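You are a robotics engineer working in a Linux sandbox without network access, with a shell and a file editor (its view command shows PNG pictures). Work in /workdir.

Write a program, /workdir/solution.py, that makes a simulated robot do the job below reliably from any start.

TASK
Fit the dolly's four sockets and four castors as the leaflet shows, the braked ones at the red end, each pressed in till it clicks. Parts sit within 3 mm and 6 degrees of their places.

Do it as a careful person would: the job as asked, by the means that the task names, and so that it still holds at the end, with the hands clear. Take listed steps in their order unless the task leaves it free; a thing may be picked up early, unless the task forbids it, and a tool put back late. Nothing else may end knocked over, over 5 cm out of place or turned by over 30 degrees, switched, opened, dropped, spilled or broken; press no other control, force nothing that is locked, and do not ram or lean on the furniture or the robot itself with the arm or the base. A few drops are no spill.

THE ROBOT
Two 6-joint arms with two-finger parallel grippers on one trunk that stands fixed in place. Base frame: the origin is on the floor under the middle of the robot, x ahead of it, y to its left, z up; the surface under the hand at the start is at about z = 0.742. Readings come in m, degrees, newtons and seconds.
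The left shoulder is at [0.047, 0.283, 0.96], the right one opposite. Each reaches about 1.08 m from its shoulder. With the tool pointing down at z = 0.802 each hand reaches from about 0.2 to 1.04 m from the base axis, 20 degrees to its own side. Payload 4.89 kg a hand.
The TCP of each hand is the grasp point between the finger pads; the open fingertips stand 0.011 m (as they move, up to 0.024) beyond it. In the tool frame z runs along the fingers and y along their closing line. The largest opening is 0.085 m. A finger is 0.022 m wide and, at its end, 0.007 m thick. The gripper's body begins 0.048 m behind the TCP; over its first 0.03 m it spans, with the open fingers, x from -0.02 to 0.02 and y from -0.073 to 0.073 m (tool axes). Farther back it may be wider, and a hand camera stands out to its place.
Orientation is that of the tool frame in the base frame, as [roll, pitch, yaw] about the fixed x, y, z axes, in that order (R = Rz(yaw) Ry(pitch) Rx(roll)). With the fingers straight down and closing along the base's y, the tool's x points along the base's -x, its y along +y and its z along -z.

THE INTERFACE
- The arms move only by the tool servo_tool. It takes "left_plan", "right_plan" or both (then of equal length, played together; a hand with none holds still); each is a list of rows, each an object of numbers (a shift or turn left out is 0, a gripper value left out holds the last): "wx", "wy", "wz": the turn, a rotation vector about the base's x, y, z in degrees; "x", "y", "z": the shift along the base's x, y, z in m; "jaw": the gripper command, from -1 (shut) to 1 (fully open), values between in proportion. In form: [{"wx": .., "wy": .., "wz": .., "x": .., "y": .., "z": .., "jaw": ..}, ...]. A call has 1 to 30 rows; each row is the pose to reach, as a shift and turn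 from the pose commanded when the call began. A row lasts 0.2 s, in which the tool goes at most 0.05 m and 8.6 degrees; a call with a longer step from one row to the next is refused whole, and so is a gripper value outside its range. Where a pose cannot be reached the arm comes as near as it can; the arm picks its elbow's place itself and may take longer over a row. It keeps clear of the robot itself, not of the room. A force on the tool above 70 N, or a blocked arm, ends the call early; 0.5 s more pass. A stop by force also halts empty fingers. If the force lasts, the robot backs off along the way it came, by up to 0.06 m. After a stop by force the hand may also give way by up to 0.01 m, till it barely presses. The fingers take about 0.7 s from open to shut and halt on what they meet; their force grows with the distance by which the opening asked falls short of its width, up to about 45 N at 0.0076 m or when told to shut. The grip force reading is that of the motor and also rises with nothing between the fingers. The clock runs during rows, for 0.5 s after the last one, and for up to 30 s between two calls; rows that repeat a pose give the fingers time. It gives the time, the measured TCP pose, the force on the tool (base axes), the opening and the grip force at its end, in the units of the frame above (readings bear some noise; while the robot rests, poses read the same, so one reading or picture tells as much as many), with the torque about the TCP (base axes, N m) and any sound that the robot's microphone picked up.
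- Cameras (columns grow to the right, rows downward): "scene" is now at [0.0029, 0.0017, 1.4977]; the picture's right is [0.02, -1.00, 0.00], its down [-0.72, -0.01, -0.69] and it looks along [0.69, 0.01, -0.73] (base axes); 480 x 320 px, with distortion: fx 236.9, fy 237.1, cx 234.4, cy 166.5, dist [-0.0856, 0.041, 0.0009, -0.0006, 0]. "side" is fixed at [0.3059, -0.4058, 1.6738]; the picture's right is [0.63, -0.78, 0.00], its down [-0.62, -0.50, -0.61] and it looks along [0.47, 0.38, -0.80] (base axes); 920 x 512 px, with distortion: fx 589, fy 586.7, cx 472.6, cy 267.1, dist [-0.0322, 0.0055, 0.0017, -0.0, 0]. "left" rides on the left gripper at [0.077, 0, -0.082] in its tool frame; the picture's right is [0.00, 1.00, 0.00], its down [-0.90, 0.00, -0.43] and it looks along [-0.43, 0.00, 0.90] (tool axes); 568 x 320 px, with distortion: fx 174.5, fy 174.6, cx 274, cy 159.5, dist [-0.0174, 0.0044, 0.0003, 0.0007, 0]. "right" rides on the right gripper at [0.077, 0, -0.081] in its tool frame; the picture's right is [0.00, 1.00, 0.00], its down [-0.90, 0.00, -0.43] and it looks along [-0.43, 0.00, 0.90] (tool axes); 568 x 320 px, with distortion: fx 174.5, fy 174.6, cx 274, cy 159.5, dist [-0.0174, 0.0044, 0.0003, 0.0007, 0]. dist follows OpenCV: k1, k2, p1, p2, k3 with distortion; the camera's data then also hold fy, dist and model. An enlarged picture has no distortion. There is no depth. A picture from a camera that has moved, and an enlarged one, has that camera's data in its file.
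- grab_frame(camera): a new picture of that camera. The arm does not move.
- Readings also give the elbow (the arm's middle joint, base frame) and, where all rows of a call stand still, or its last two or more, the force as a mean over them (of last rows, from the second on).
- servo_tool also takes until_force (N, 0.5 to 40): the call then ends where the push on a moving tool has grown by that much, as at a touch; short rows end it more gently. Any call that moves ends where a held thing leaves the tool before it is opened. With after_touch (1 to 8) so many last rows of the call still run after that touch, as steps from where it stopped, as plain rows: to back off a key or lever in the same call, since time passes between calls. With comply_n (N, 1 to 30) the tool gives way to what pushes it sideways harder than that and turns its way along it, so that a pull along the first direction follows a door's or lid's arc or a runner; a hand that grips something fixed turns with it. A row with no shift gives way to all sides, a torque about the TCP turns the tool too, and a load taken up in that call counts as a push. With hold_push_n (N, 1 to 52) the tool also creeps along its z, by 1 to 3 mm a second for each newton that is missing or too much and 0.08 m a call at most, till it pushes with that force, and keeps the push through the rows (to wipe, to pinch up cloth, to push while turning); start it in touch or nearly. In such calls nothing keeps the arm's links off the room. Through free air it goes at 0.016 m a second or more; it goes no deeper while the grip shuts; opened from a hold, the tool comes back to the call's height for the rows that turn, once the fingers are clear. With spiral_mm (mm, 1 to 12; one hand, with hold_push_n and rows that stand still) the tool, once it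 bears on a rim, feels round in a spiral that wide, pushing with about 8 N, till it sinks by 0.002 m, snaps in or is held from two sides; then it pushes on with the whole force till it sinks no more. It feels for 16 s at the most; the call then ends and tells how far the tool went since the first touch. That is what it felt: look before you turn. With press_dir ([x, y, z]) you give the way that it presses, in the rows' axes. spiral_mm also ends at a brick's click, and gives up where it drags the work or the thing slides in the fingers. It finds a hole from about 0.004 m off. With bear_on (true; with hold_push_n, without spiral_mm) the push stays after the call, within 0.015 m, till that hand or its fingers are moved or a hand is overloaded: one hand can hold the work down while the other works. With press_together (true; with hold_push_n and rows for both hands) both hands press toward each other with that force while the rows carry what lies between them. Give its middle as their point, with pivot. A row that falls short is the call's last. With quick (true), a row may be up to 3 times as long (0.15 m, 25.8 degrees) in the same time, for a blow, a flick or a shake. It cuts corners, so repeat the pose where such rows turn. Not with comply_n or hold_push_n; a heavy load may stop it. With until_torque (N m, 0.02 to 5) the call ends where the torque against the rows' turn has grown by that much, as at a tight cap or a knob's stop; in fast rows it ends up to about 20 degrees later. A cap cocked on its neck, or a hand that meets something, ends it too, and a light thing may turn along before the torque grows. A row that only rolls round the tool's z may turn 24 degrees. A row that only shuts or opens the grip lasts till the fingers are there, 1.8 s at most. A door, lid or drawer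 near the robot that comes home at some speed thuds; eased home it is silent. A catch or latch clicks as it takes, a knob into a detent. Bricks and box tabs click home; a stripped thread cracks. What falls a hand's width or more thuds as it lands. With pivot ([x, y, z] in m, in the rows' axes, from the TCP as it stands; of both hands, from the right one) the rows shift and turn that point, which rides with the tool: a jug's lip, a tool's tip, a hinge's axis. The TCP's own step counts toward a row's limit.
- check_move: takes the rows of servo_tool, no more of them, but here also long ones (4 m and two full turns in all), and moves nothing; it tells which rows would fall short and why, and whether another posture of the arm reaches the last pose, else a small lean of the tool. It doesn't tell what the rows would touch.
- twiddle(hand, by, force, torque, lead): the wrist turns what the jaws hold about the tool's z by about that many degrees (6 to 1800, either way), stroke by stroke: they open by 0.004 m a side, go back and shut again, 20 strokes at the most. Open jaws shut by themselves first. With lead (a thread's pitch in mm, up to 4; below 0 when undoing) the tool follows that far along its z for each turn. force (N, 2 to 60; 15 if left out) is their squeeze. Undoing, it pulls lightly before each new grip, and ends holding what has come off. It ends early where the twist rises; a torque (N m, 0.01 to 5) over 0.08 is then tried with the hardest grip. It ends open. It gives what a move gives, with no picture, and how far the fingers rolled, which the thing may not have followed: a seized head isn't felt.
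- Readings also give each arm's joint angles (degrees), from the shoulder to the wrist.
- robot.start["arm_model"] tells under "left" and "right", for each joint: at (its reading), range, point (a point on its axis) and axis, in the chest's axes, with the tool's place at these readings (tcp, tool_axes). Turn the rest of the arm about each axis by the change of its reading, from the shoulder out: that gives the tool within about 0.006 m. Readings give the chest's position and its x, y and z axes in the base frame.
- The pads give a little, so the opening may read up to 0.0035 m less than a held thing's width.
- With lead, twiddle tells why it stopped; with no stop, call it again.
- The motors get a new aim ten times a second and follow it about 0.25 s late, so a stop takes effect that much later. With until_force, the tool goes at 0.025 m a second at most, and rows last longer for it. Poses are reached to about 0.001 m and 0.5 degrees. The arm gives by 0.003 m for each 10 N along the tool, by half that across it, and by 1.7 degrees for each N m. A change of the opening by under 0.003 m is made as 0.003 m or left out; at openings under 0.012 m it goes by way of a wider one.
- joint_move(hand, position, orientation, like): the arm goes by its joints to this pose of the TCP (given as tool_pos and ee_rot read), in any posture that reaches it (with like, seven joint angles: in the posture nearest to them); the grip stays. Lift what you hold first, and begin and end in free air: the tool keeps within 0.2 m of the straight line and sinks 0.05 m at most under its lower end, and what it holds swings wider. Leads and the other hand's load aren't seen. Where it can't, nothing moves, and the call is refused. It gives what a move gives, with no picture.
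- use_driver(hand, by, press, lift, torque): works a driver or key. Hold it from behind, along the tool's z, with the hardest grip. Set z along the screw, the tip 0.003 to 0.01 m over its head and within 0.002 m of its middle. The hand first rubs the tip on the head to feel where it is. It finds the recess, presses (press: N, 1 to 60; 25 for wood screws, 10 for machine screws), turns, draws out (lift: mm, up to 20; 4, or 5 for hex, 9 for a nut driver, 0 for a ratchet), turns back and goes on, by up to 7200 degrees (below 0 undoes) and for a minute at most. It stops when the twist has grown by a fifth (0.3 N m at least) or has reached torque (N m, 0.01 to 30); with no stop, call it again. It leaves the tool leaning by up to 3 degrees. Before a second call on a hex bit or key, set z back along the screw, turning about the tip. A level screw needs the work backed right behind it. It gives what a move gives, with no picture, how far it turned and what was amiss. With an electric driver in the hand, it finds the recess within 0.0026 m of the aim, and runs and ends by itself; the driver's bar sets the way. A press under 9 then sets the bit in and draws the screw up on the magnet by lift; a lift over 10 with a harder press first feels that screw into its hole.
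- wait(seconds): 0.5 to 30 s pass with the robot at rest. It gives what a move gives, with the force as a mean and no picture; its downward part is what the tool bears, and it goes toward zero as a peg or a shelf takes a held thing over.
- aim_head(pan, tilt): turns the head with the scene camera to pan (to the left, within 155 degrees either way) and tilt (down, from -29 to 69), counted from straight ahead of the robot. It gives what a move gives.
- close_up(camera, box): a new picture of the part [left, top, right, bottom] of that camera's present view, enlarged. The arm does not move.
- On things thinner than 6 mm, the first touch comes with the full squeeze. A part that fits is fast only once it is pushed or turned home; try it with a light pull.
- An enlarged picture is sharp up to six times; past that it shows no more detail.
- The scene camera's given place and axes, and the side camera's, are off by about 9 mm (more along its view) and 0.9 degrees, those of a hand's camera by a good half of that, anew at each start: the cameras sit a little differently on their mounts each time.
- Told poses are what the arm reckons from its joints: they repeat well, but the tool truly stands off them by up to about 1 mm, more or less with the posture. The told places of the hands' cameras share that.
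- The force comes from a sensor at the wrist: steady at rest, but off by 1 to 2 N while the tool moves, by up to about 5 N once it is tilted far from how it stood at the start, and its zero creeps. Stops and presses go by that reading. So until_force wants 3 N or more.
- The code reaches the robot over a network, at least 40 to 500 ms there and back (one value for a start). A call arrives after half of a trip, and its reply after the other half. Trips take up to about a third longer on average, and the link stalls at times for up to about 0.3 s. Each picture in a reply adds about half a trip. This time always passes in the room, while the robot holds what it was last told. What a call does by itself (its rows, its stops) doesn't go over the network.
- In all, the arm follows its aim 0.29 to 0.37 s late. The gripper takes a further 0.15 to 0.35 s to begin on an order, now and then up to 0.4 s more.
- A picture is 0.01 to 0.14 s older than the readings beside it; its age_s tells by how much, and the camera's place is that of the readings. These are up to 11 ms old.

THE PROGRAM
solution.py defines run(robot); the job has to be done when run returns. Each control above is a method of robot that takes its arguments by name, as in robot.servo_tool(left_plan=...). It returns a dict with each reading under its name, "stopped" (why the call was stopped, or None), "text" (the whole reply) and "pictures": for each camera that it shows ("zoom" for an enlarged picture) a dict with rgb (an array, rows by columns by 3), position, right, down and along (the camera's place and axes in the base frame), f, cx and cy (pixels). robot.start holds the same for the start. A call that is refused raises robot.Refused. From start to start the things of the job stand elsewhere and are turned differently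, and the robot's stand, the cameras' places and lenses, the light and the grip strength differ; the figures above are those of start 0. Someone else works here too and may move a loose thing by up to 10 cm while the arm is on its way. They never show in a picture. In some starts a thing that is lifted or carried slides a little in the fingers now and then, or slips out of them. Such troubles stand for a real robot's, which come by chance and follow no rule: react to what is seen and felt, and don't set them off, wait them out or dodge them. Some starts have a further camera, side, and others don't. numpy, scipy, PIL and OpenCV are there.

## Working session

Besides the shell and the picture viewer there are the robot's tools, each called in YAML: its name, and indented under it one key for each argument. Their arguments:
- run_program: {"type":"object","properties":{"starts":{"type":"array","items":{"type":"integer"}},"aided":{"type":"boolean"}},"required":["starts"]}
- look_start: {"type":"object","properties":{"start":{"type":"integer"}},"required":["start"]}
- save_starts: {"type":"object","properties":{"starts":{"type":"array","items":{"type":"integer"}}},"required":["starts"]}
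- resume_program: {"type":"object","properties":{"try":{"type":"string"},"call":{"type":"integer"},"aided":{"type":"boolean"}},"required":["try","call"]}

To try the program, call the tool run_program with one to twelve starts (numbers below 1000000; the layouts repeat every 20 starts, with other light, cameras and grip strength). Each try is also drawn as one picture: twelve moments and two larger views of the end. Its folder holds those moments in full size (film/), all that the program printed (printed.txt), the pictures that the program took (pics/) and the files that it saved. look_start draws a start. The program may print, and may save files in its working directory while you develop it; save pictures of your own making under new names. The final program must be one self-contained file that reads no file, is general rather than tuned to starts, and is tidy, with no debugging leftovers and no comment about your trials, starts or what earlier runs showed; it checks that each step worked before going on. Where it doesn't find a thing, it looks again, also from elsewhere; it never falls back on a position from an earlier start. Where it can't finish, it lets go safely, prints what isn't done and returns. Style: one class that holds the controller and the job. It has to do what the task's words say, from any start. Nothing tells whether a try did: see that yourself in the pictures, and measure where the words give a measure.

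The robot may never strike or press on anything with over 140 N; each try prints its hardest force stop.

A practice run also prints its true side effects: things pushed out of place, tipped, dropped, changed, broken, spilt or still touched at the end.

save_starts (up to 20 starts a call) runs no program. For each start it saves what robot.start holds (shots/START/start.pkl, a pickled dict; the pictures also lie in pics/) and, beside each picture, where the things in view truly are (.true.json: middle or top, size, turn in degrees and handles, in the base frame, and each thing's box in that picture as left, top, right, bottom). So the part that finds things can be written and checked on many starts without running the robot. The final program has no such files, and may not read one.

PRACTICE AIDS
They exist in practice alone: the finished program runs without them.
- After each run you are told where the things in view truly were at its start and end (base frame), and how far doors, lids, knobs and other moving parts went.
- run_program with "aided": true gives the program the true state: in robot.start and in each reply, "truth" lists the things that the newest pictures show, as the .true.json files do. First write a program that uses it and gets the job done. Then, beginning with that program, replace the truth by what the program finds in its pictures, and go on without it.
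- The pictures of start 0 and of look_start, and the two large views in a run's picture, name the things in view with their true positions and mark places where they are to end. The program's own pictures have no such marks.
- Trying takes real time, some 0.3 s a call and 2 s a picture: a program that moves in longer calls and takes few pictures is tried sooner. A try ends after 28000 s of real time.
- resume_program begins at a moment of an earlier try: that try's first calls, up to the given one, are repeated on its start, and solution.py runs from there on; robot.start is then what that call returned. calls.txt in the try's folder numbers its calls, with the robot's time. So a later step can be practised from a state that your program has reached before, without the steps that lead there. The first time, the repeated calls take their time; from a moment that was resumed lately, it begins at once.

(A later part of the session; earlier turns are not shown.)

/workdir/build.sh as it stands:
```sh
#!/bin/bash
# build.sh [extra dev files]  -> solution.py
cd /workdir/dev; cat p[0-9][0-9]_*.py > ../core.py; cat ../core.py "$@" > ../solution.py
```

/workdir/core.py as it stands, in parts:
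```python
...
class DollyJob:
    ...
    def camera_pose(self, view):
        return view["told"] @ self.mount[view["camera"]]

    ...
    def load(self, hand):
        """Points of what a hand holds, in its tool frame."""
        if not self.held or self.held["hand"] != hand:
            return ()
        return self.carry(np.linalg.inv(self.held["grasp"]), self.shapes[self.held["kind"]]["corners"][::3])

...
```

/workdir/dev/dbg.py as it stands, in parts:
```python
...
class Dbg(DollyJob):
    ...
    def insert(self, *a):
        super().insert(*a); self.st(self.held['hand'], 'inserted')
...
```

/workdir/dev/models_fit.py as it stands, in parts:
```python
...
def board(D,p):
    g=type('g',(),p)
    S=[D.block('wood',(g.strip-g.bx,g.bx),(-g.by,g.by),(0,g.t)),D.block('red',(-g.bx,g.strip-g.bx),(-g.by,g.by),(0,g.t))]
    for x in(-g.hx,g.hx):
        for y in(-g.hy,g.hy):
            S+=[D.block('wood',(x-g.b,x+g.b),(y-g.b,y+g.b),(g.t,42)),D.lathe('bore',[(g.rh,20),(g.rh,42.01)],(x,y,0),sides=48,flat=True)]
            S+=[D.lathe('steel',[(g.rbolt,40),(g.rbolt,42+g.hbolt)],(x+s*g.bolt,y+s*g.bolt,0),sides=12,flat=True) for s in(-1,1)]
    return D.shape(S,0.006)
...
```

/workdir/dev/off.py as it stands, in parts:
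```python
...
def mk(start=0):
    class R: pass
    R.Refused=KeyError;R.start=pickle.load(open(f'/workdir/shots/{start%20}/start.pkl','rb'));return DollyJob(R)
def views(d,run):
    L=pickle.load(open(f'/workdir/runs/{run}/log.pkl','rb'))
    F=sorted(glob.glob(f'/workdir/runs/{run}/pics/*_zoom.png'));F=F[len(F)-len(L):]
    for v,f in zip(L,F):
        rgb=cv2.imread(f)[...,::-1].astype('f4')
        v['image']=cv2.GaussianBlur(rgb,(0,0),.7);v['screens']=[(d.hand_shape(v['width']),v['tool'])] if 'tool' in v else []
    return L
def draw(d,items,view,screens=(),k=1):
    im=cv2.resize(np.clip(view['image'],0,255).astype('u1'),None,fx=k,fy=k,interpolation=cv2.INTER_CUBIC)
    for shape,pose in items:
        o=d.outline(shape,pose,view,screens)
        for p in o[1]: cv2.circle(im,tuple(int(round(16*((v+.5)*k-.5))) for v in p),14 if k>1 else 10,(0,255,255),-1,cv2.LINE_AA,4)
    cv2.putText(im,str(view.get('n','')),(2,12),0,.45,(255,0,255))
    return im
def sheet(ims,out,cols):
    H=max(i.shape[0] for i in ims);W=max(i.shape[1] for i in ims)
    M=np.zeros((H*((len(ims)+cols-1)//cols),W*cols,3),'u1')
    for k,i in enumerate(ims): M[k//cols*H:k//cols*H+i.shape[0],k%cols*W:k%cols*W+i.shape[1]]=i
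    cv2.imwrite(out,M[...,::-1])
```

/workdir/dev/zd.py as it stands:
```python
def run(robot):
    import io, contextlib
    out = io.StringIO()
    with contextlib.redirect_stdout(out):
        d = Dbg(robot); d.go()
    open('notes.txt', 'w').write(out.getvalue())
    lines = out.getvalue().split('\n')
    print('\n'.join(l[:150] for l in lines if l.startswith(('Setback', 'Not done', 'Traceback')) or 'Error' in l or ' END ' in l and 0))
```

```bash
cd /workdir; ./build.sh dbg.py zd.py; cat > tmp/h1.py <<'E'
import sys; sys.path.insert(0,'/workdir/dev')
from off import *
d=mk(16); L=views(d,'019_start116')
ims=[]
for v in L:
    if v['n'] in (182,285,363,519):
        d.mount['left']=v['mount']; d.things=v['things']; d.board=d.things[0]
        held=v['held']; P=v['tool']@np.linalg.inv(held['grasp'])
        print(v['n'], v['f'], d.camera_pose(v)[:3,3], d.camera_pose(v)[:3,2], d.board['pose'][:3,3])
        v['screens'].append((d.shapes[held['kind']],P))
        ims.append(draw(d,[(d.shapes['board'],d.board['pose'])],v,k=1.5))
sheet(ims,'tmp/a.png',2)
E
rm -f tmp/a.png; python3 tmp/h1.py
```

```text
182 296.4 [0.8488 0.1815 0.8636] [ 0.3576 -0.8735 -0.3303] [ 0.8053 -0.0556  0.742 ]
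285 287.0 [0.821  0.1673 0.8331] [ 0.5988 -0.7969 -0.08  ] [ 0.805  -0.0548  0.742 ]
363 289.5 [0.8194 0.1678 0.8321] [ 0.6025 -0.7947 -0.0742] [ 0.8047 -0.0546  0.742 ]
519 280.9 [0.6016 0.0853 0.8671] [ 0.6029 -0.7946 -0.072 ] [ 0.8046 -0.0545  0.742 ]
```

View /workdir/tmp/a.png

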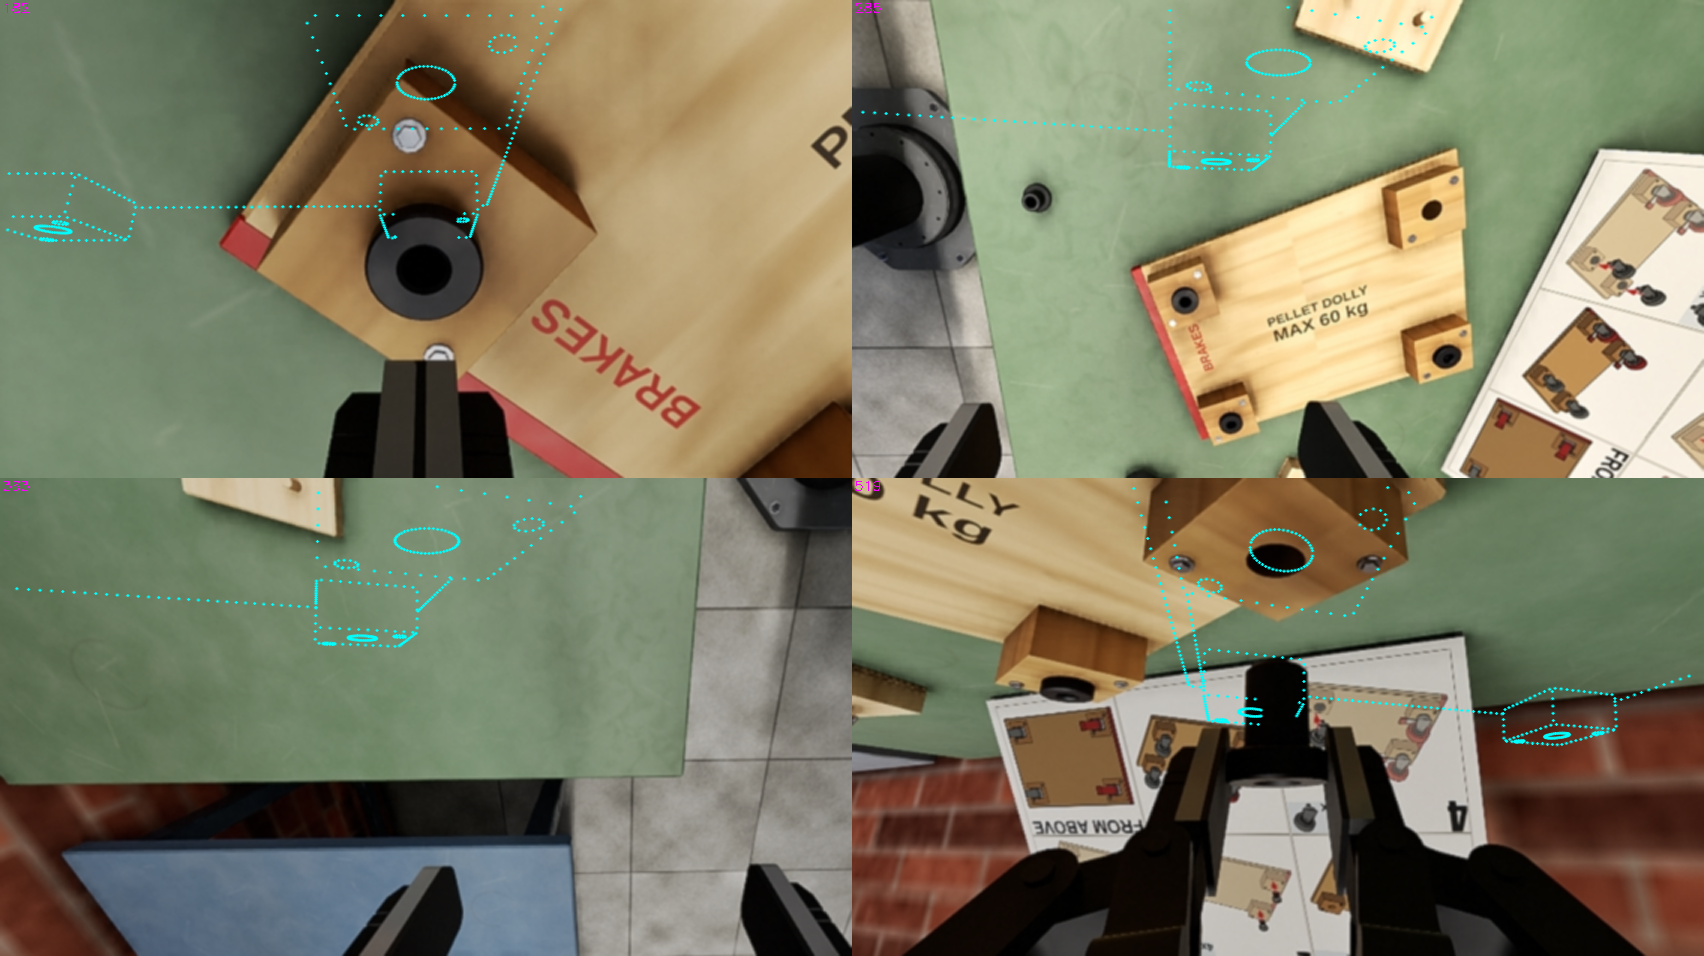

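```bash
cd /workdir; ls runs/019_start116/pics | grep png | tr '\n' ' ' | cut -c1-2500; python3 -c "
import pickle;L=pickle.load(open('runs/019_start116/log.pkl','rb'));print(len(L),[v['n'] for v in L])"; cat runs/019_start116/pics/0*_zoom.json | head -c 700
```

```text
000_left.png 000_right.png 000_scene.png 000_side.png 004_zoom.png 006_zoom.png 009_zoom.png 013_zoom.png 016_zoom.png 018_zoom.png 021_zoom.png 023_zoom.png 026_zoom.png 028_zoom.png 031_zoom.png 033_zoom.png 038_zoom.png 040_zoom.png 043_zoom.png 045_zoom.png 048_zoom.png 050_zoom.png 053_zoom.png 055_zoom.png 058_zoom.png 061_zoom.png 063_zoom.png 067_zoom.png 070_zoom.png 072_zoom.png 075_zoom.png 078_zoom.png 080_zoom.png 083_zoom.png 087_zoom.png 089_zoom.png 092_zoom.png 095_zoom.png 097_zoom.png 099_zoom.png 1027_zoom.png 1029_zoom.png 102_zoom.png 1031_zoom.png 1034_zoom.png 1036_zoom.png 1038_zoom.png 1041_zoom.png 1043_zoom.png 1045_zoom.png 1047_zoom.png 105_zoom.png 107_zoom.png 110_zoom.png 112_zoom.png 114_zoom.png 118_zoom.png 126_zoom.png 132_zoom.png 142_zoom.png 149_zoom.png 156_zoom.png 165_zoom.png 172_zoom.png 180_zoom.png 190_zoom.png 198_zoom.png 204_zoom.png 207_zoom.png 209_zoom.png 211_zoom.png 218_zoom.png 236_zoom.png 238_zoom.png 275_zoom.png 277_zoom.png 279_zoom.png 283_zoom.png 285_zoom.png 287_zoom.png 290_zoom.png 292_zoom.png 295_zoom.png 298_zoom.png 306_zoom.png 313_zoom.png 315_zoom.png 318_zoom.png 322_zoom.png 328_zoom.png 346_zoom.png 382_zoom.png 384_zoom.png 386_zoom.png 390_zoom.png 392_zoom.png 394_zoom.png 397_zoom.png 399_zoom.png 401_zoom.png 404_zoom.png 410_zoom.png 427_zoom.png 464_zoom.png 466_zoom.png 468_zoom.png 471_zoom.png 473_zoom.png 475_zoom.png 479_zoom.png 481_zoom.png 483_zoom.png 485_zoom.png 491_zoom.png 510_zoom.png 519_zoom.png 525_zoom.png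 546_zoom.png 552_zoom.png 559_zoom.png 561_zoom.png 564_zoom.png 566_zoom.png 572_zoom.png 574_zoom.png 591_zoom.png 626_zoom.png 628_zoom.png 630_zoom.png 634_zoom.png 636_zoom.png 638_zoom.png 641_zoom.png 643_zoom.png 645_zoom.png 647_zoom.png 653_zoom.png 655_zoom.png 673_zoom.png 708_zoom.png 710_zoom.png 712_zoom.png 715_zoom.png 717_zoom.png 719_zoom.png 722_zoom.png 724_zoom.png 726_zoom.png 728_zoom.png 735_zoom.png 737_zoom.png 754_zoom.png 789_zoom.png 791_zoom.png 793_zoom.png 796_zoom.png 798_zoom.png 800_zoom.png 803_zoom.png 805_zoom.png 807_zoom.png 809_zoom.png 816_zoom.png 833_zoom.png 868_zoom.png 870_zoom.png 872_zoom.png 875_zoom.png 877_zoom.png 879_zoom.png 882_zoom.png 884_zoom.png 886_zoom.png 888_zoom.png 894_zoom.png 912_zoom.png 946_zoom.png 948_zoom.png 950_zoom.png 953_zoom.png 955_zoom.png 957_zoom.png 961_zoom.png 963_zoom.png 965_zoom.png 967_zoom.png 973_zoom.png 975_zoom.png 992_zoom.png 
185 [3, 5, 7, 10, 12, 14, 16, 18, 20, 22, 24, 26, 29, 31, 33, 35, 37, 39, 41, 43, 45, 47, 49, 52, 54, 56, 58, 60, 62, 64, 67, 69, 71, 73, 75, 77, 79, 81, 83, 85, 87, 89, 92, 99, 105, 114, 120, 126, 134, 141, 148, 157, 164, 170, 172, 174, 176, 182, 199, 201, 236, 238, 240, 243, 245, 247, 250, 252, 254, 257, 264, 271, 273, 276, 279, 285, 302, 337, 339, 341, 344, 346, 348, 351, 353, 355, 357, 363, 380, 415, 417, 419, 422, 424, 426, 429, 431, 433, 435, 441, 459, 468, 474, 494, 500, 507, 509, 511, 513, 519, 521, 538, 572, 574, 576, 579, 581, 583, 586, 588, 590, 592, 598, 600, 617, 651, 653, 655, 658, 660, 662, 665, 667, 669, 671, 677, 679, 696, 730, 732, 734, 737, 739, 741, 744, 746, 748, 750, 756, 773, 807, 809, 811, 814, 816, 818, 821, 823, 825, 827, 833, 850, 884, 886, 888, 891, 893, 895, 898, 900, 902, 904, 910, 912, 929, 963, 965, 967, 970, 972, 974,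 977, 979, 981, 983]
{"position": [0.7198, 0.4121, 1.1889], "right": [-1.0, 0.004, 0.0004], "down": [0.0038, 0.902, 0.4317], "along": [0.0014, 0.4317, -0.902], "f": 286.2, "cx": 311.1, "cy": 221.6, "age_s": 0.043}{"position": [0.7217, 0.1719, 1.19], "right": [-1.0, -0.0043, -0.0], "down": [-0.0038, 0.9024, 0.4309], "along": [-0.0018, 0.4309, -0.9024], "f": 286.6, "cx": 309.6, "cy": 221.8, "age_s": 0.032}{"position": [0.7195, -0.068, 1.1889], "right": [-1.0, 0.004, 0.0008], "down": [0.0038, 0.9006, 0.4347], "along": [0.001, 0.4347, -0.9006], "f": 285.8, "cx": 311.3, "cy": 222.3, "age_s": 0.024}{"position": [0.7201, -0.4138, 1.19], "right": [1.0, 0.0006, -0.0002], "down": [0.0006, -0.9021, 0.4314], "along": [0.0, 
```

```bash
cd /workdir; sed -i "s|F=sorted(glob.glob(f'/workdir/runs/{run}/pics/\*_zoom.png'))|F=sorted(glob.glob(f'/workdir/runs/{run}/pics/*_zoom.png'),key=lambda f:int(f.split('/')[-1].split('_')[0]))|" dev/off.py; rm -f tmp/a.png; python3 tmp/h1.py
```

```text
182 296.4 [0.8488 0.1815 0.8636] [ 0.3576 -0.8735 -0.3303] [ 0.8053 -0.0556  0.742 ]
285 287.0 [0.821  0.1673 0.8331] [ 0.5988 -0.7969 -0.08  ] [ 0.805  -0.0548  0.742 ]
363 289.5 [0.8194 0.1678 0.8321] [ 0.6025 -0.7947 -0.0742] [ 0.8047 -0.0546  0.742 ]
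519 280.9 [0.6016 0.0853 0.8671] [ 0.6029 -0.7946 -0.072 ] [ 0.8046 -0.0545  0.742 ]
```

View /workdir/tmp/a.png

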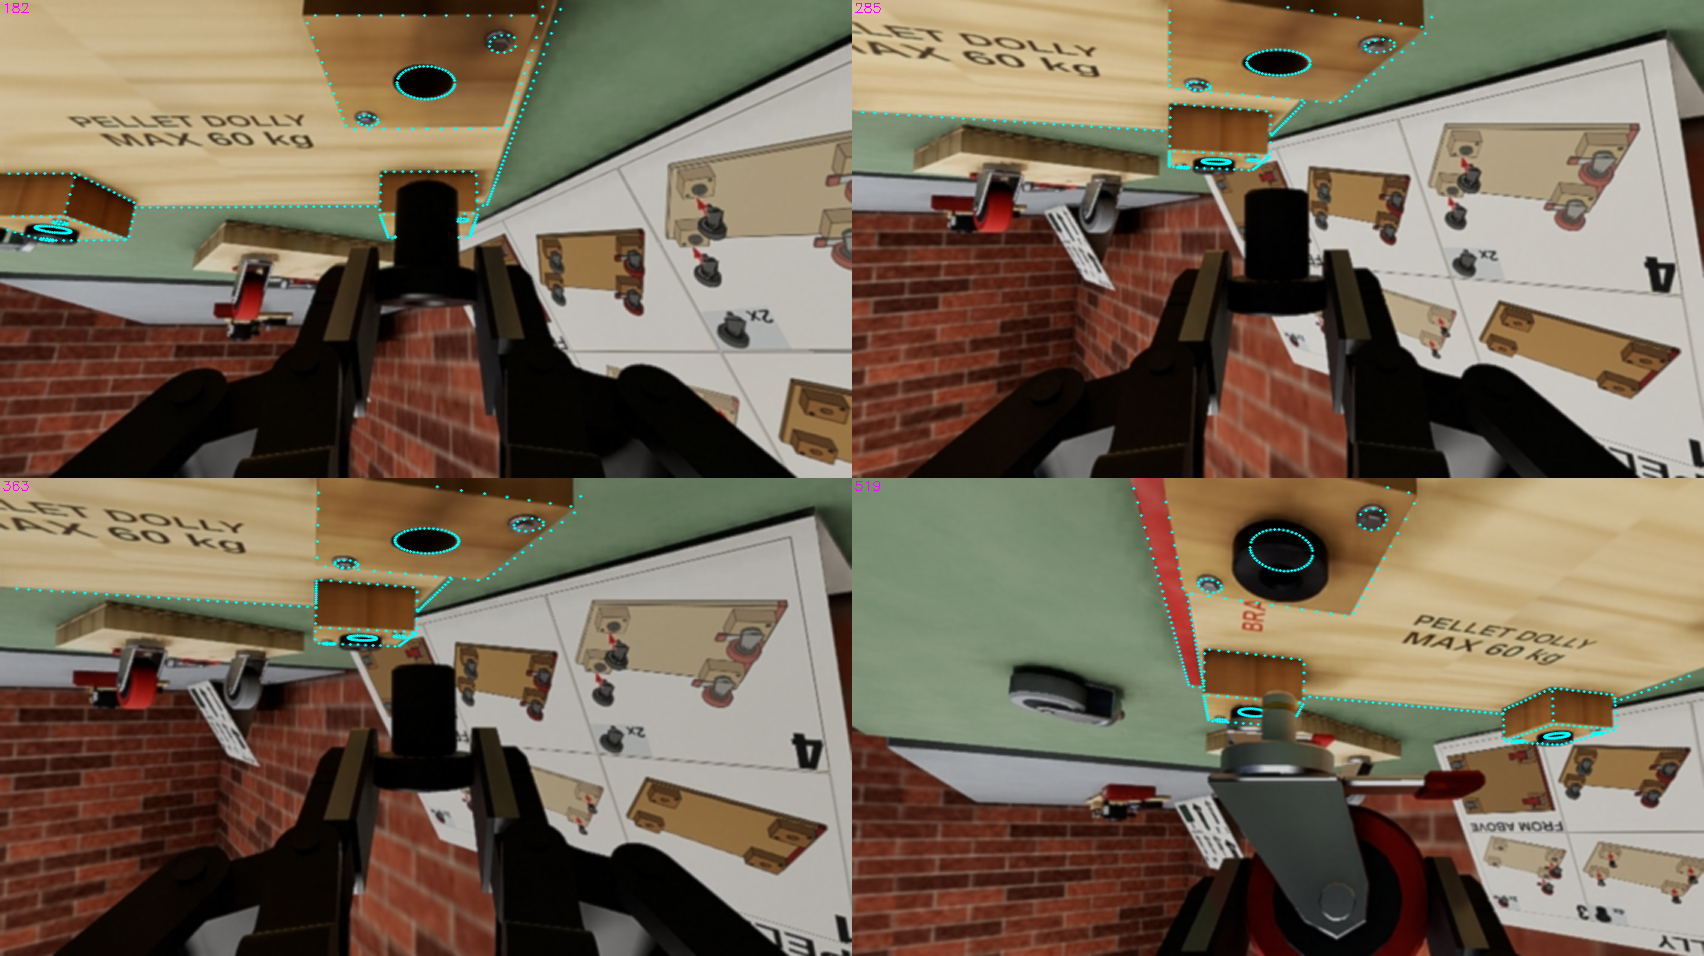

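```bash
cd /workdir; for s in 0 201 104 110 119; do echo == $s; grep -E "MOVE|  hold|settle board|inserted|Setback" runs/019_start$s/notes.txt | cut -c1-150 | awk '/MOVE/{printf "\n%s %s %s %s %s %s %s |", $1,$4,$(NF-11),$(NF-4),$(NF-3),$(NF-1),$NF; next} /hold/{sub(/ (socket|plain|braked) .*\| /," "); $2=""; printf "%s |",$0; next} /settle/{$1="";$2="";$3="";$4=""; printf "%s |",$0; next} /inserted/{printf " IN@%s",$1; next} {printf " %s",$0}' | tr -s ' '; echo; done
```

```text
== 0

89 socket cost 0 0 0 True |99 hold 0.67 moved 1.8 mm 0.4 deg err [0.7 1.3 0.5] tilt 1 yaw 137.0 | 0.79 [ 0.1 0.2 -0. ] 0.04 | IN@101
111 socket cost 0 0 1 True |119 hold 0.62 moved 2.1 mm 0.5 deg err [0.6 1.5 0.6] tilt 1 yaw 56.0 | 0.67 [ 0.1 -0.7 0. ] 0.07 | IN@121
131 socket cost 0 0 2 True |139 hold 0.66 moved 1.4 mm 0.1 deg err [ 0.7 1.5 -0.1] tilt 0 yaw -86.0 | 0.68 [-1. 0.6 -0. ] 0.18 | IN@141
151 socket cost 15 15 3 True |159 hold 0.66 moved 1.2 mm 1.0 deg err [ 0.5 0.7 -0.4] tilt 0 yaw 72.0 | 0.79 [-0.4 -0.5 0. ] 0.12 | IN@161
170 braked cost 2 0 0 True |179 hold 0.61 moved 0.5 mm 0.4 deg err [-0.1 0.6 1.2] tilt 1 yaw -95.0 | 0.68 [ 0.4 -0.8 0. ] 0.23 | IN@181
188 braked cost 4 0 None False |196 hold 0.69 moved 1.7 mm 1.7 deg err [-0.3 -0.7 0.3] tilt 88 yaw 0.0 |
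207 braked cost 31 60 1 False |216 hold 0.63 moved 1.2 mm 1.2 deg err [0.9 0.2 1.1] tilt 1 yaw 159.0 | 0.82 [ 0.6 -1.1 -0. ] 0.27 | IN@218
220 braked cost 0 0 1 True |
234 plain cost 1 0 2 True |243 hold 0.59 moved 0.8 mm 1.6 deg err [ 0.4 -0.1 1.1] tilt 1 yaw -96.0 | 0.69 [-0.4 2. -0. ] 0.14 | IN@245
252 plain cost 32 60 3 False |260 hold 0.72 moved 0.3 mm 0.5 deg err [-0.3 -0.3 0.9] tilt 1 yaw 129.0 | 0.7 [-1.6 -2.2 -0. ] 0.13 | IN@262
264 plain cost 0 0 3 True |
== 201

90 socket cost 0 0 0 True | Setback: a socket part is no longer where it was.
113 socket cost 0 0 0 True |121 hold 0.6 moved 0.7 mm 0.2 deg err [ 1.1 -0.3 -0.6] tilt 0 yaw 121.0 | 0.77 [-0.5 0.5 -0. ] 0.22 | IN@123
134 socket cost 0 0 1 True |142 hold 0.56 moved 0.4 mm 0.3 deg err [ 0.6 -0.9 -1. ] tilt 1 yaw 32.0 | 0.76 [ 0.5 -0.5 -0. ] 0.14 | IN@144
155 socket cost 0 0 2 True |163 hold 0.22 moved 1.2 mm 0.9 deg err [ -5.3 -2.3 -47.4] tilt 0 yaw -145.0 | Setback: the part does not show in the fingers as it should.
195 socket cost 0 0 2 True |204 hold 0.61 moved 0.9 mm 0.6 deg err [ 0.5 -0.5 -0.1] tilt 1 yaw 58.0 | 0.8 [-0.3 -0.6 -0. ] 0.27 | IN@206
216 socket cost 19 60 3 True |224 hold 0.76 moved 0.6 mm 0.2 deg err [-0.1 -0.8 -1.4] tilt 0 yaw 137.0 | 0.7 [-1.5 -0.2 -0. ] 0.09 | IN@228
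239 braked cost 2 0 0 True |248 hold 0.77 moved 1.3 mm 0.7 deg err [-0.2 -0.4 0.7] tilt 1 yaw 169.0 | 0.8 [ 1. 1.6 -0. ] 0.16 | IN@250
257 braked cost 14 15 None False |266 hold 0.64 moved 0.8 mm 0.6 deg err [-1.2 -1.8 0.4] tilt 89 yaw 0.0 |
276 braked cost 47 45 1 False |285 hold 0.71 moved 0.9 mm 0.6 deg err [-0.1 -0.6 1.1] tilt 1 yaw -176.0 | 0.78 [ 0.2 -1.1 -0. ] 0.36 | IN@287
289 braked cost 0 0 1 True |
303 plain cost 0 0 2 True |313 hold 0.62 moved 0.3 mm 0.7 deg err [-0.6 0.2 1.4] tilt 1 yaw 170.0 | 0.64 [0.4 0.6 0. ] 0.12 | IN@315
321 plain cost 47 45 3 False |330 hold 0.56 moved 2.8 mm 0.3 deg err [-0.5 -0.6 -0.7] tilt 0 yaw 155.0 | 0.79 [ 0.1 -0.7 0. ] 0.4 | IN@338
340 plain cost 0 0 3 True |
== 104

89 socket cost 0 0 2 True |97 hold 0.71 moved 1.2 mm 0.3 deg err [ 0.5 0.5 -0.6] tilt 1 yaw -146.0 | 0.74 [ 0.2 -0.6 -0. ] 0.29 | IN@99
110 socket cost 0 0 3 True |118 hold 0.69 moved 0.3 mm 0.2 deg err [ 0.7 0.8 -0.9] tilt 0 yaw -137.0 | 0.73 [ 0.1 0.1 -0. ] 0.2 | IN@120
130 socket cost 15 15 0 True |138 hold 0.65 moved 1.0 mm 0.1 deg err [ 1.7 0. -0.3] tilt 0 yaw 10.0 | 0.77 [-0.1 0.8 -0. ] 0.01 | IN@140
151 socket cost 45 45 1 True |159 hold 0.79 moved 0.8 mm 0.3 deg err [ 0.7 -0. -0.6] tilt 1 yaw -80.0 | 0.7 [ 0.8 0.5 -0. ] 0.29 | IN@161
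172 braked cost 31 60 0 False |181 hold 0.67 moved 0.5 mm 2.0 deg err [0.4 0.1 1. ] tilt 0 yaw 138.0 | 0.85 [ 0.4 -0.8 0. ] 0.48 | IN@187
189 braked cost 15 15 0 True |
203 braked cost 4 0 None False |211 hold 0.71 moved 0.8 mm 0.4 deg err [ 0.7 -0.3 -0.2] tilt 90 yaw 0.0 |
222 braked cost 31 60 1 False |230 hold 0.7 moved 0.9 mm 0.7 deg err [ 0.4 -0.2 1.5] tilt 1 yaw 168.0 | 0.8 [ 0.3 -1.6 -0. ] 0.1 | IN@238
240 braked cost 15 15 1 True |
253 plain cost 47 45 2 False |261 hold 0.79 moved 1.4 mm 1.2 deg err [ 0.8 -0. 1.3] tilt 0 yaw -161.0 | 0.73 [-0.5 0.6 -0. ] 0.77 | IN@271
273 plain cost 0 0 2 True |
286 plain cost 13 0 None False | Setback: a plain part is no longer where it was.
309 plain cost 3 0 None False |317 hold 0.61 moved 0.6 mm 0.1 deg err [0.6 1.7 0.2] tilt 89 yaw 0.0 |
327 plain cost 47 45 3 False |336 hold 0.6 moved 2.4 mm 0.7 deg err [0.9 1.1 0.4] tilt 1 yaw 169.0 | 0.91 [-0.2 0. -0. ] 0.06 | IN@344
346 plain cost 0 0 3 True |
== 110

88 socket cost 0 0 0 True |98 hold 0.69 moved 4.2 mm 0.5 deg err [-1.7 -1.3 -2.1] tilt 1 yaw -54.0 | 0.71 [ 0.7 -0.3 -0. ] 0.21 | IN@100
110 socket cost 0 0 1 True |120 hold 0.71 moved 1.3 mm 0.3 deg err [-0.7 -0.3 -0.2] tilt 0 yaw 14.0 | 0.74 [-0.5 0.6 -0. ] 0.24 | IN@122
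132 socket cost 0 0 3 True |140 hold 0.73 moved 0.4 mm 0.2 deg err [-0.7 -0.4 -1.3] tilt 0 yaw -93.0 | 0.67 [-0.3 0.4 -0. ] 0.06 | IN@142
152 socket cost 12 12 None False |160 hold 0.73 moved 0.4 mm 0.4 deg err [-0.4 -0.2 -0.9] tilt 78 yaw 129.0 |
171 socket cost 18 60 2 True |180 hold 0.77 moved 0.9 mm 0.5 deg err [0.1 0.3 0. ] tilt 0 yaw -112.0 | 0.78 [ 0.4 -1.5 -0. ] 0.12 | IN@182
193 braked cost 3 0 0 True |201 hold 0.63 moved 4.4 mm 3.7 deg err [-0.2 -0.3 0.3] tilt 3 yaw 20.0 | 0.68 [ 1.1 0.8 -0. ] 0.13 | IN@203
209 braked cost 30 61 1 False |217 hold 0.71 moved 0.3 mm 0.7 deg err [-0.4 -0.5 -0. ] tilt 1 yaw -25.0 | 0.82 [-0.7 -0. -0. ] 0.05 | IN@219
221 braked cost 0 0 1 True |
234 plain cost 7 15 2 True |243 hold 0.59 moved 1.7 mm 0.6 deg err [ 0. -0.3 0.2] tilt 1 yaw 21.0 | 0.67 [-0.5 -0.7 -0. ] 0.2 | IN@245
251 plain cost 32 60 3 False |260 hold 0.75 moved 1.1 mm 0.9 deg err [-0.8 -0. 0.8] tilt 1 yaw 35.0 | 0.75 [-1. 3.2 -0. ] 0.42 |277 hold 0.75 moved 2.6 mm 2.6 deg err [-0.6 -0.9 0.3] tilt 3 yaw 36.0 | 0.74 [ 0. -0.2 -0. ] 0.03 | IN@279
281 plain cost 0 0 3 True |
== 119

89 socket cost 0 0 0 True |99 hold 0.68 moved 2.4 mm 0.2 deg err [-2.3 -0.8 -1.7] tilt 0 yaw 24.0 | 0.77 [-0. 1.2 -0. ] 0.11 | IN@109
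119 socket cost 0 0 1 True | Setback: the fingers did not close on the part as they should.
147 socket cost 15 15 1 True |155 hold 0.8 moved 1.3 mm 0.4 deg err [-1.4 -1.2 -1. ] tilt 1 yaw 46.0 | 0.76 [ 1.6 1.9 -0. ] 0.12 | IN@167
178 socket cost 15 15 2 True |188 hold 0.73 moved 0.8 mm 0.7 deg err [-0.1 -1.7 -2.1] tilt 1 yaw 78.0 | 0.65 [-4. -2.2 -0. ] 0.37 | IN@202
212 socket cost 15 15 3 True |220 hold 0.71 moved 1.3 mm 0.4 deg err [-0.7 -1.1 -1.5] tilt 1 yaw 132.0 | 0.71 [ 2.5 0.4 -0. ] 0.4 | IN@232
242 braked cost 31 60 0 False |251 hold 0.75 moved 0.5 mm 0.5 deg err [-0.4 -1.9 1.6] tilt 1 yaw 84.0 | 0.77 [-2.7 0.2 -0. ] 0.04 | IN@255
257 braked cost 0 0 0 True |
270 braked cost 21 15 None False |278 hold 0.73 moved 0.8 mm 1.5 deg err [ 0.4 -0.6 0.8] tilt 90 yaw -150.0 |
289 braked cost 31 60 1 False |298 hold 0.67 moved 2.4 mm 2.1 deg err [-0.4 -1.6 1.9] tilt 5 yaw -6.0 | 0.76 [ 2.4 0.3 -0. ] 0.2 |315 hold 0.73 moved 1.4 mm 2.1 deg err [-0.8 -1. 1.7] tilt 4 yaw -6.0 | 0.86 [-0.5 -0.1 -0. ] 0.06 | IN@317
319 braked cost 0 0 1 True |
333 plain cost 47 45 2 False |342 hold 0.77 moved 0.6 mm 0.8 deg err [-0.3 -0.7 1.5] tilt 1 yaw 54.0 | 0.77 [-3.9 -2.7 -0. ] 1.15 | IN@344
346 plain cost 0 0 2 True |
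359 plain cost 27 30 None False |367 hold 0.68 moved 0.6 mm 1.1 deg err [-1.1 -0.3 0.8] tilt 89 yaw -151.0 |
377 plain cost 47 45 3 False |387 hold 0.75 moved 1.6 mm 1.4 deg err [0.2 1. 0.7] tilt 1 yaw -5.0 | 0.72 [ 3.5 4.1 -0. ] 0.79 | IN@389
391 plain cost 0 0 3 True |
```

```bash
cd /workdir; cat > tmp/h1.py <<'E'
import sys; sys.path.insert(0,'/workdir/dev')
from off import *
ims=[]
for s,ns in ((201,(157,163)),(119,(99,155,188,220))):
  d=mk(s); L=views(d,'019_start%d'%s)
  for v in L:
    if v['n'] in ns:
        d.mount[v['camera']]=v['mount']; d.things=v['things']; d.board=d.things[0]
        held=v['held']; items=[(d.shapes['board'],d.board['pose'])]
        if held:
            P=v['tool']@np.linalg.inv(held['grasp']); items.append((d.shapes[held['kind']],P))
        print(v['n'], v['camera'], v['mount'][:3,3], Rotation.from_matrix(v['mount'][:3,:3]).as_rotvec(degrees=True), d.camera_pose(v)[:3,3], d.camera_pose(v)[:3,2], d.board['pose'][:3,3],[ (t['name'],t['centre']) for t in v['truth'] if 'board' in t['name'] or 'socket' in t['name']])
        ims.append(draw(d,items,v,k=1.3))
sheet(ims,'tmp/a.png',2)
E
rm -f tmp/a.png; python3 tmp/h1.py; grep -E "calib|furn board" runs/019_start119/notes.txt
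```

```text
157 left [-0.0032  0.0056  0.0059] [-0.2749  0.3945  0.259 ] [0.642  0.4311 0.9346] [ 0.1917  0.3991 -0.8967] [0.7138 0.0871 0.742 ] [('dolly board', [0.714, 0.087, 0.763]), ('castor socket', [0.672, 0.496, 0.758]), ('castor socket', [0.821, -0.019, 0.776]), ('castor socket', [0.852, 0.148, 0.776]), ('castor socket', [0.795, 0.372, 0.769]), ('socket holder', [0.793, 0.377, 0.756])]
163 left [-0.0032  0.0056  0.0059] [-0.2749  0.3945  0.259 ] [0.5415 0.1673 0.9444] [ 0.4107  0.1485 -0.8996] [0.7138 0.0871 0.742 ] [('dolly board', [0.714, 0.087, 0.763]), ('castor socket', [0.613, 0.196, 0.885]), ('castor socket', [0.821, -0.019, 0.776]), ('castor socket', [0.852, 0.148, 0.776]), ('castor socket', [0.795, 0.372, 0.769]), ('socket holder', [0.793, 0.377, 0.756])]
99 left [ 0.0017 -0.002   0.003 ] [ 0.0306  0.232  -0.1567] [0.6754 0.0677 0.9444] [-0.4189 -0.0716 -0.9052] [0.7475 0.0925 0.742 ] [('dolly board', [0.748, 0.093, 0.763]), ('castor socket', [0.601, 0.058, 0.841]), ('castor socket', [0.906, 0.451, 0.773]), ('castor socket', [0.685, 0.314, 0.758]), ('castor socket', [0.847, 0.372, 0.773])]
155 left [ 0.0017 -0.002   0.003 ] [ 0.0306  0.232  -0.1567] [0.7208 0.2968 0.9207] [-0.3781 -0.5278 -0.7606] [0.7476 0.0933 0.742 ] [('dolly board', [0.748, 0.093, 0.763]), ('castor socket', [0.601, 0.059, 0.776]), ('castor socket', [0.886, 0.376, 0.773]), ('castor socket', [0.685, 0.314, 0.758]), ('castor socket', [0.662, 0.218, 0.839]), ('socket holder', [0.896, 0.384, 0.756])]
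188 left [ 0.0017 -0.002   0.003 ] [ 0.0306  0.232  -0.1567] [0.7954 0.0616 0.9202] [ 0.2726 -0.5912 -0.7591] [0.7492 0.0952 0.742 ] [('dolly board', [0.748, 0.093, 0.763]), ('castor socket', [0.601, 0.06, 0.776]), ('castor socket', [0.886, 0.376, 0.773]), ('castor socket', [0.835, -0.028, 0.84]), ('castor socket', [0.663, 0.218, 0.776]), ('socket holder', [0.896, 0.384, 0.756])]
220 left [ 0.0017 -0.002   0.003 ] [ 0.0306  0.232  -0.1567] [0.8514 0.2205 0.9198] [ 0.2734 -0.5933 -0.7571] [0.7452 0.0929 0.742 ] [('dolly board', [0.748, 0.094, 0.763]), ('castor socket', [0.601, 0.06, 0.776]), ('castor socket', [0.892, 0.129, 0.839]), ('castor socket', [0.834, -0.031, 0.776]), ('castor socket', [0.663, 0.218, 0.776]), ('socket holder', [0.896, 0.384, 0.756])]
  14   25  furn board [0.749  0.0939 0.7638] tilt 0 yaw -21.0 | err [1.  0.9 0.8] tilt 0 yaw -21.0
  26   56  calib right 0.68 [0.0015 0.0007 0.0058] board [0.7476 0.0935 0.7637] tilt 0 yaw -20.8 | err [-0.4  0.5  0.7] tilt 0 yaw -21.0
  39   83  calib left 0.66 [ 0.0017 -0.002   0.003 ] board [0.747  0.0946 0.7633] tilt 0 yaw -20.7 | err [-1.   1.6  0.3] tilt 0 yaw -21.0
  39   83  furn board [0.7475 0.0925 0.7637] tilt 0 yaw -20.9 | err [-0.5 -0.5  0.7] tilt 0 yaw -21.0
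 140  348  furn board [0.7476 0.0933 0.7637] tilt 0 yaw -20.9 | err [-0.4  0.3  0.7] tilt 0 yaw -21.0
```

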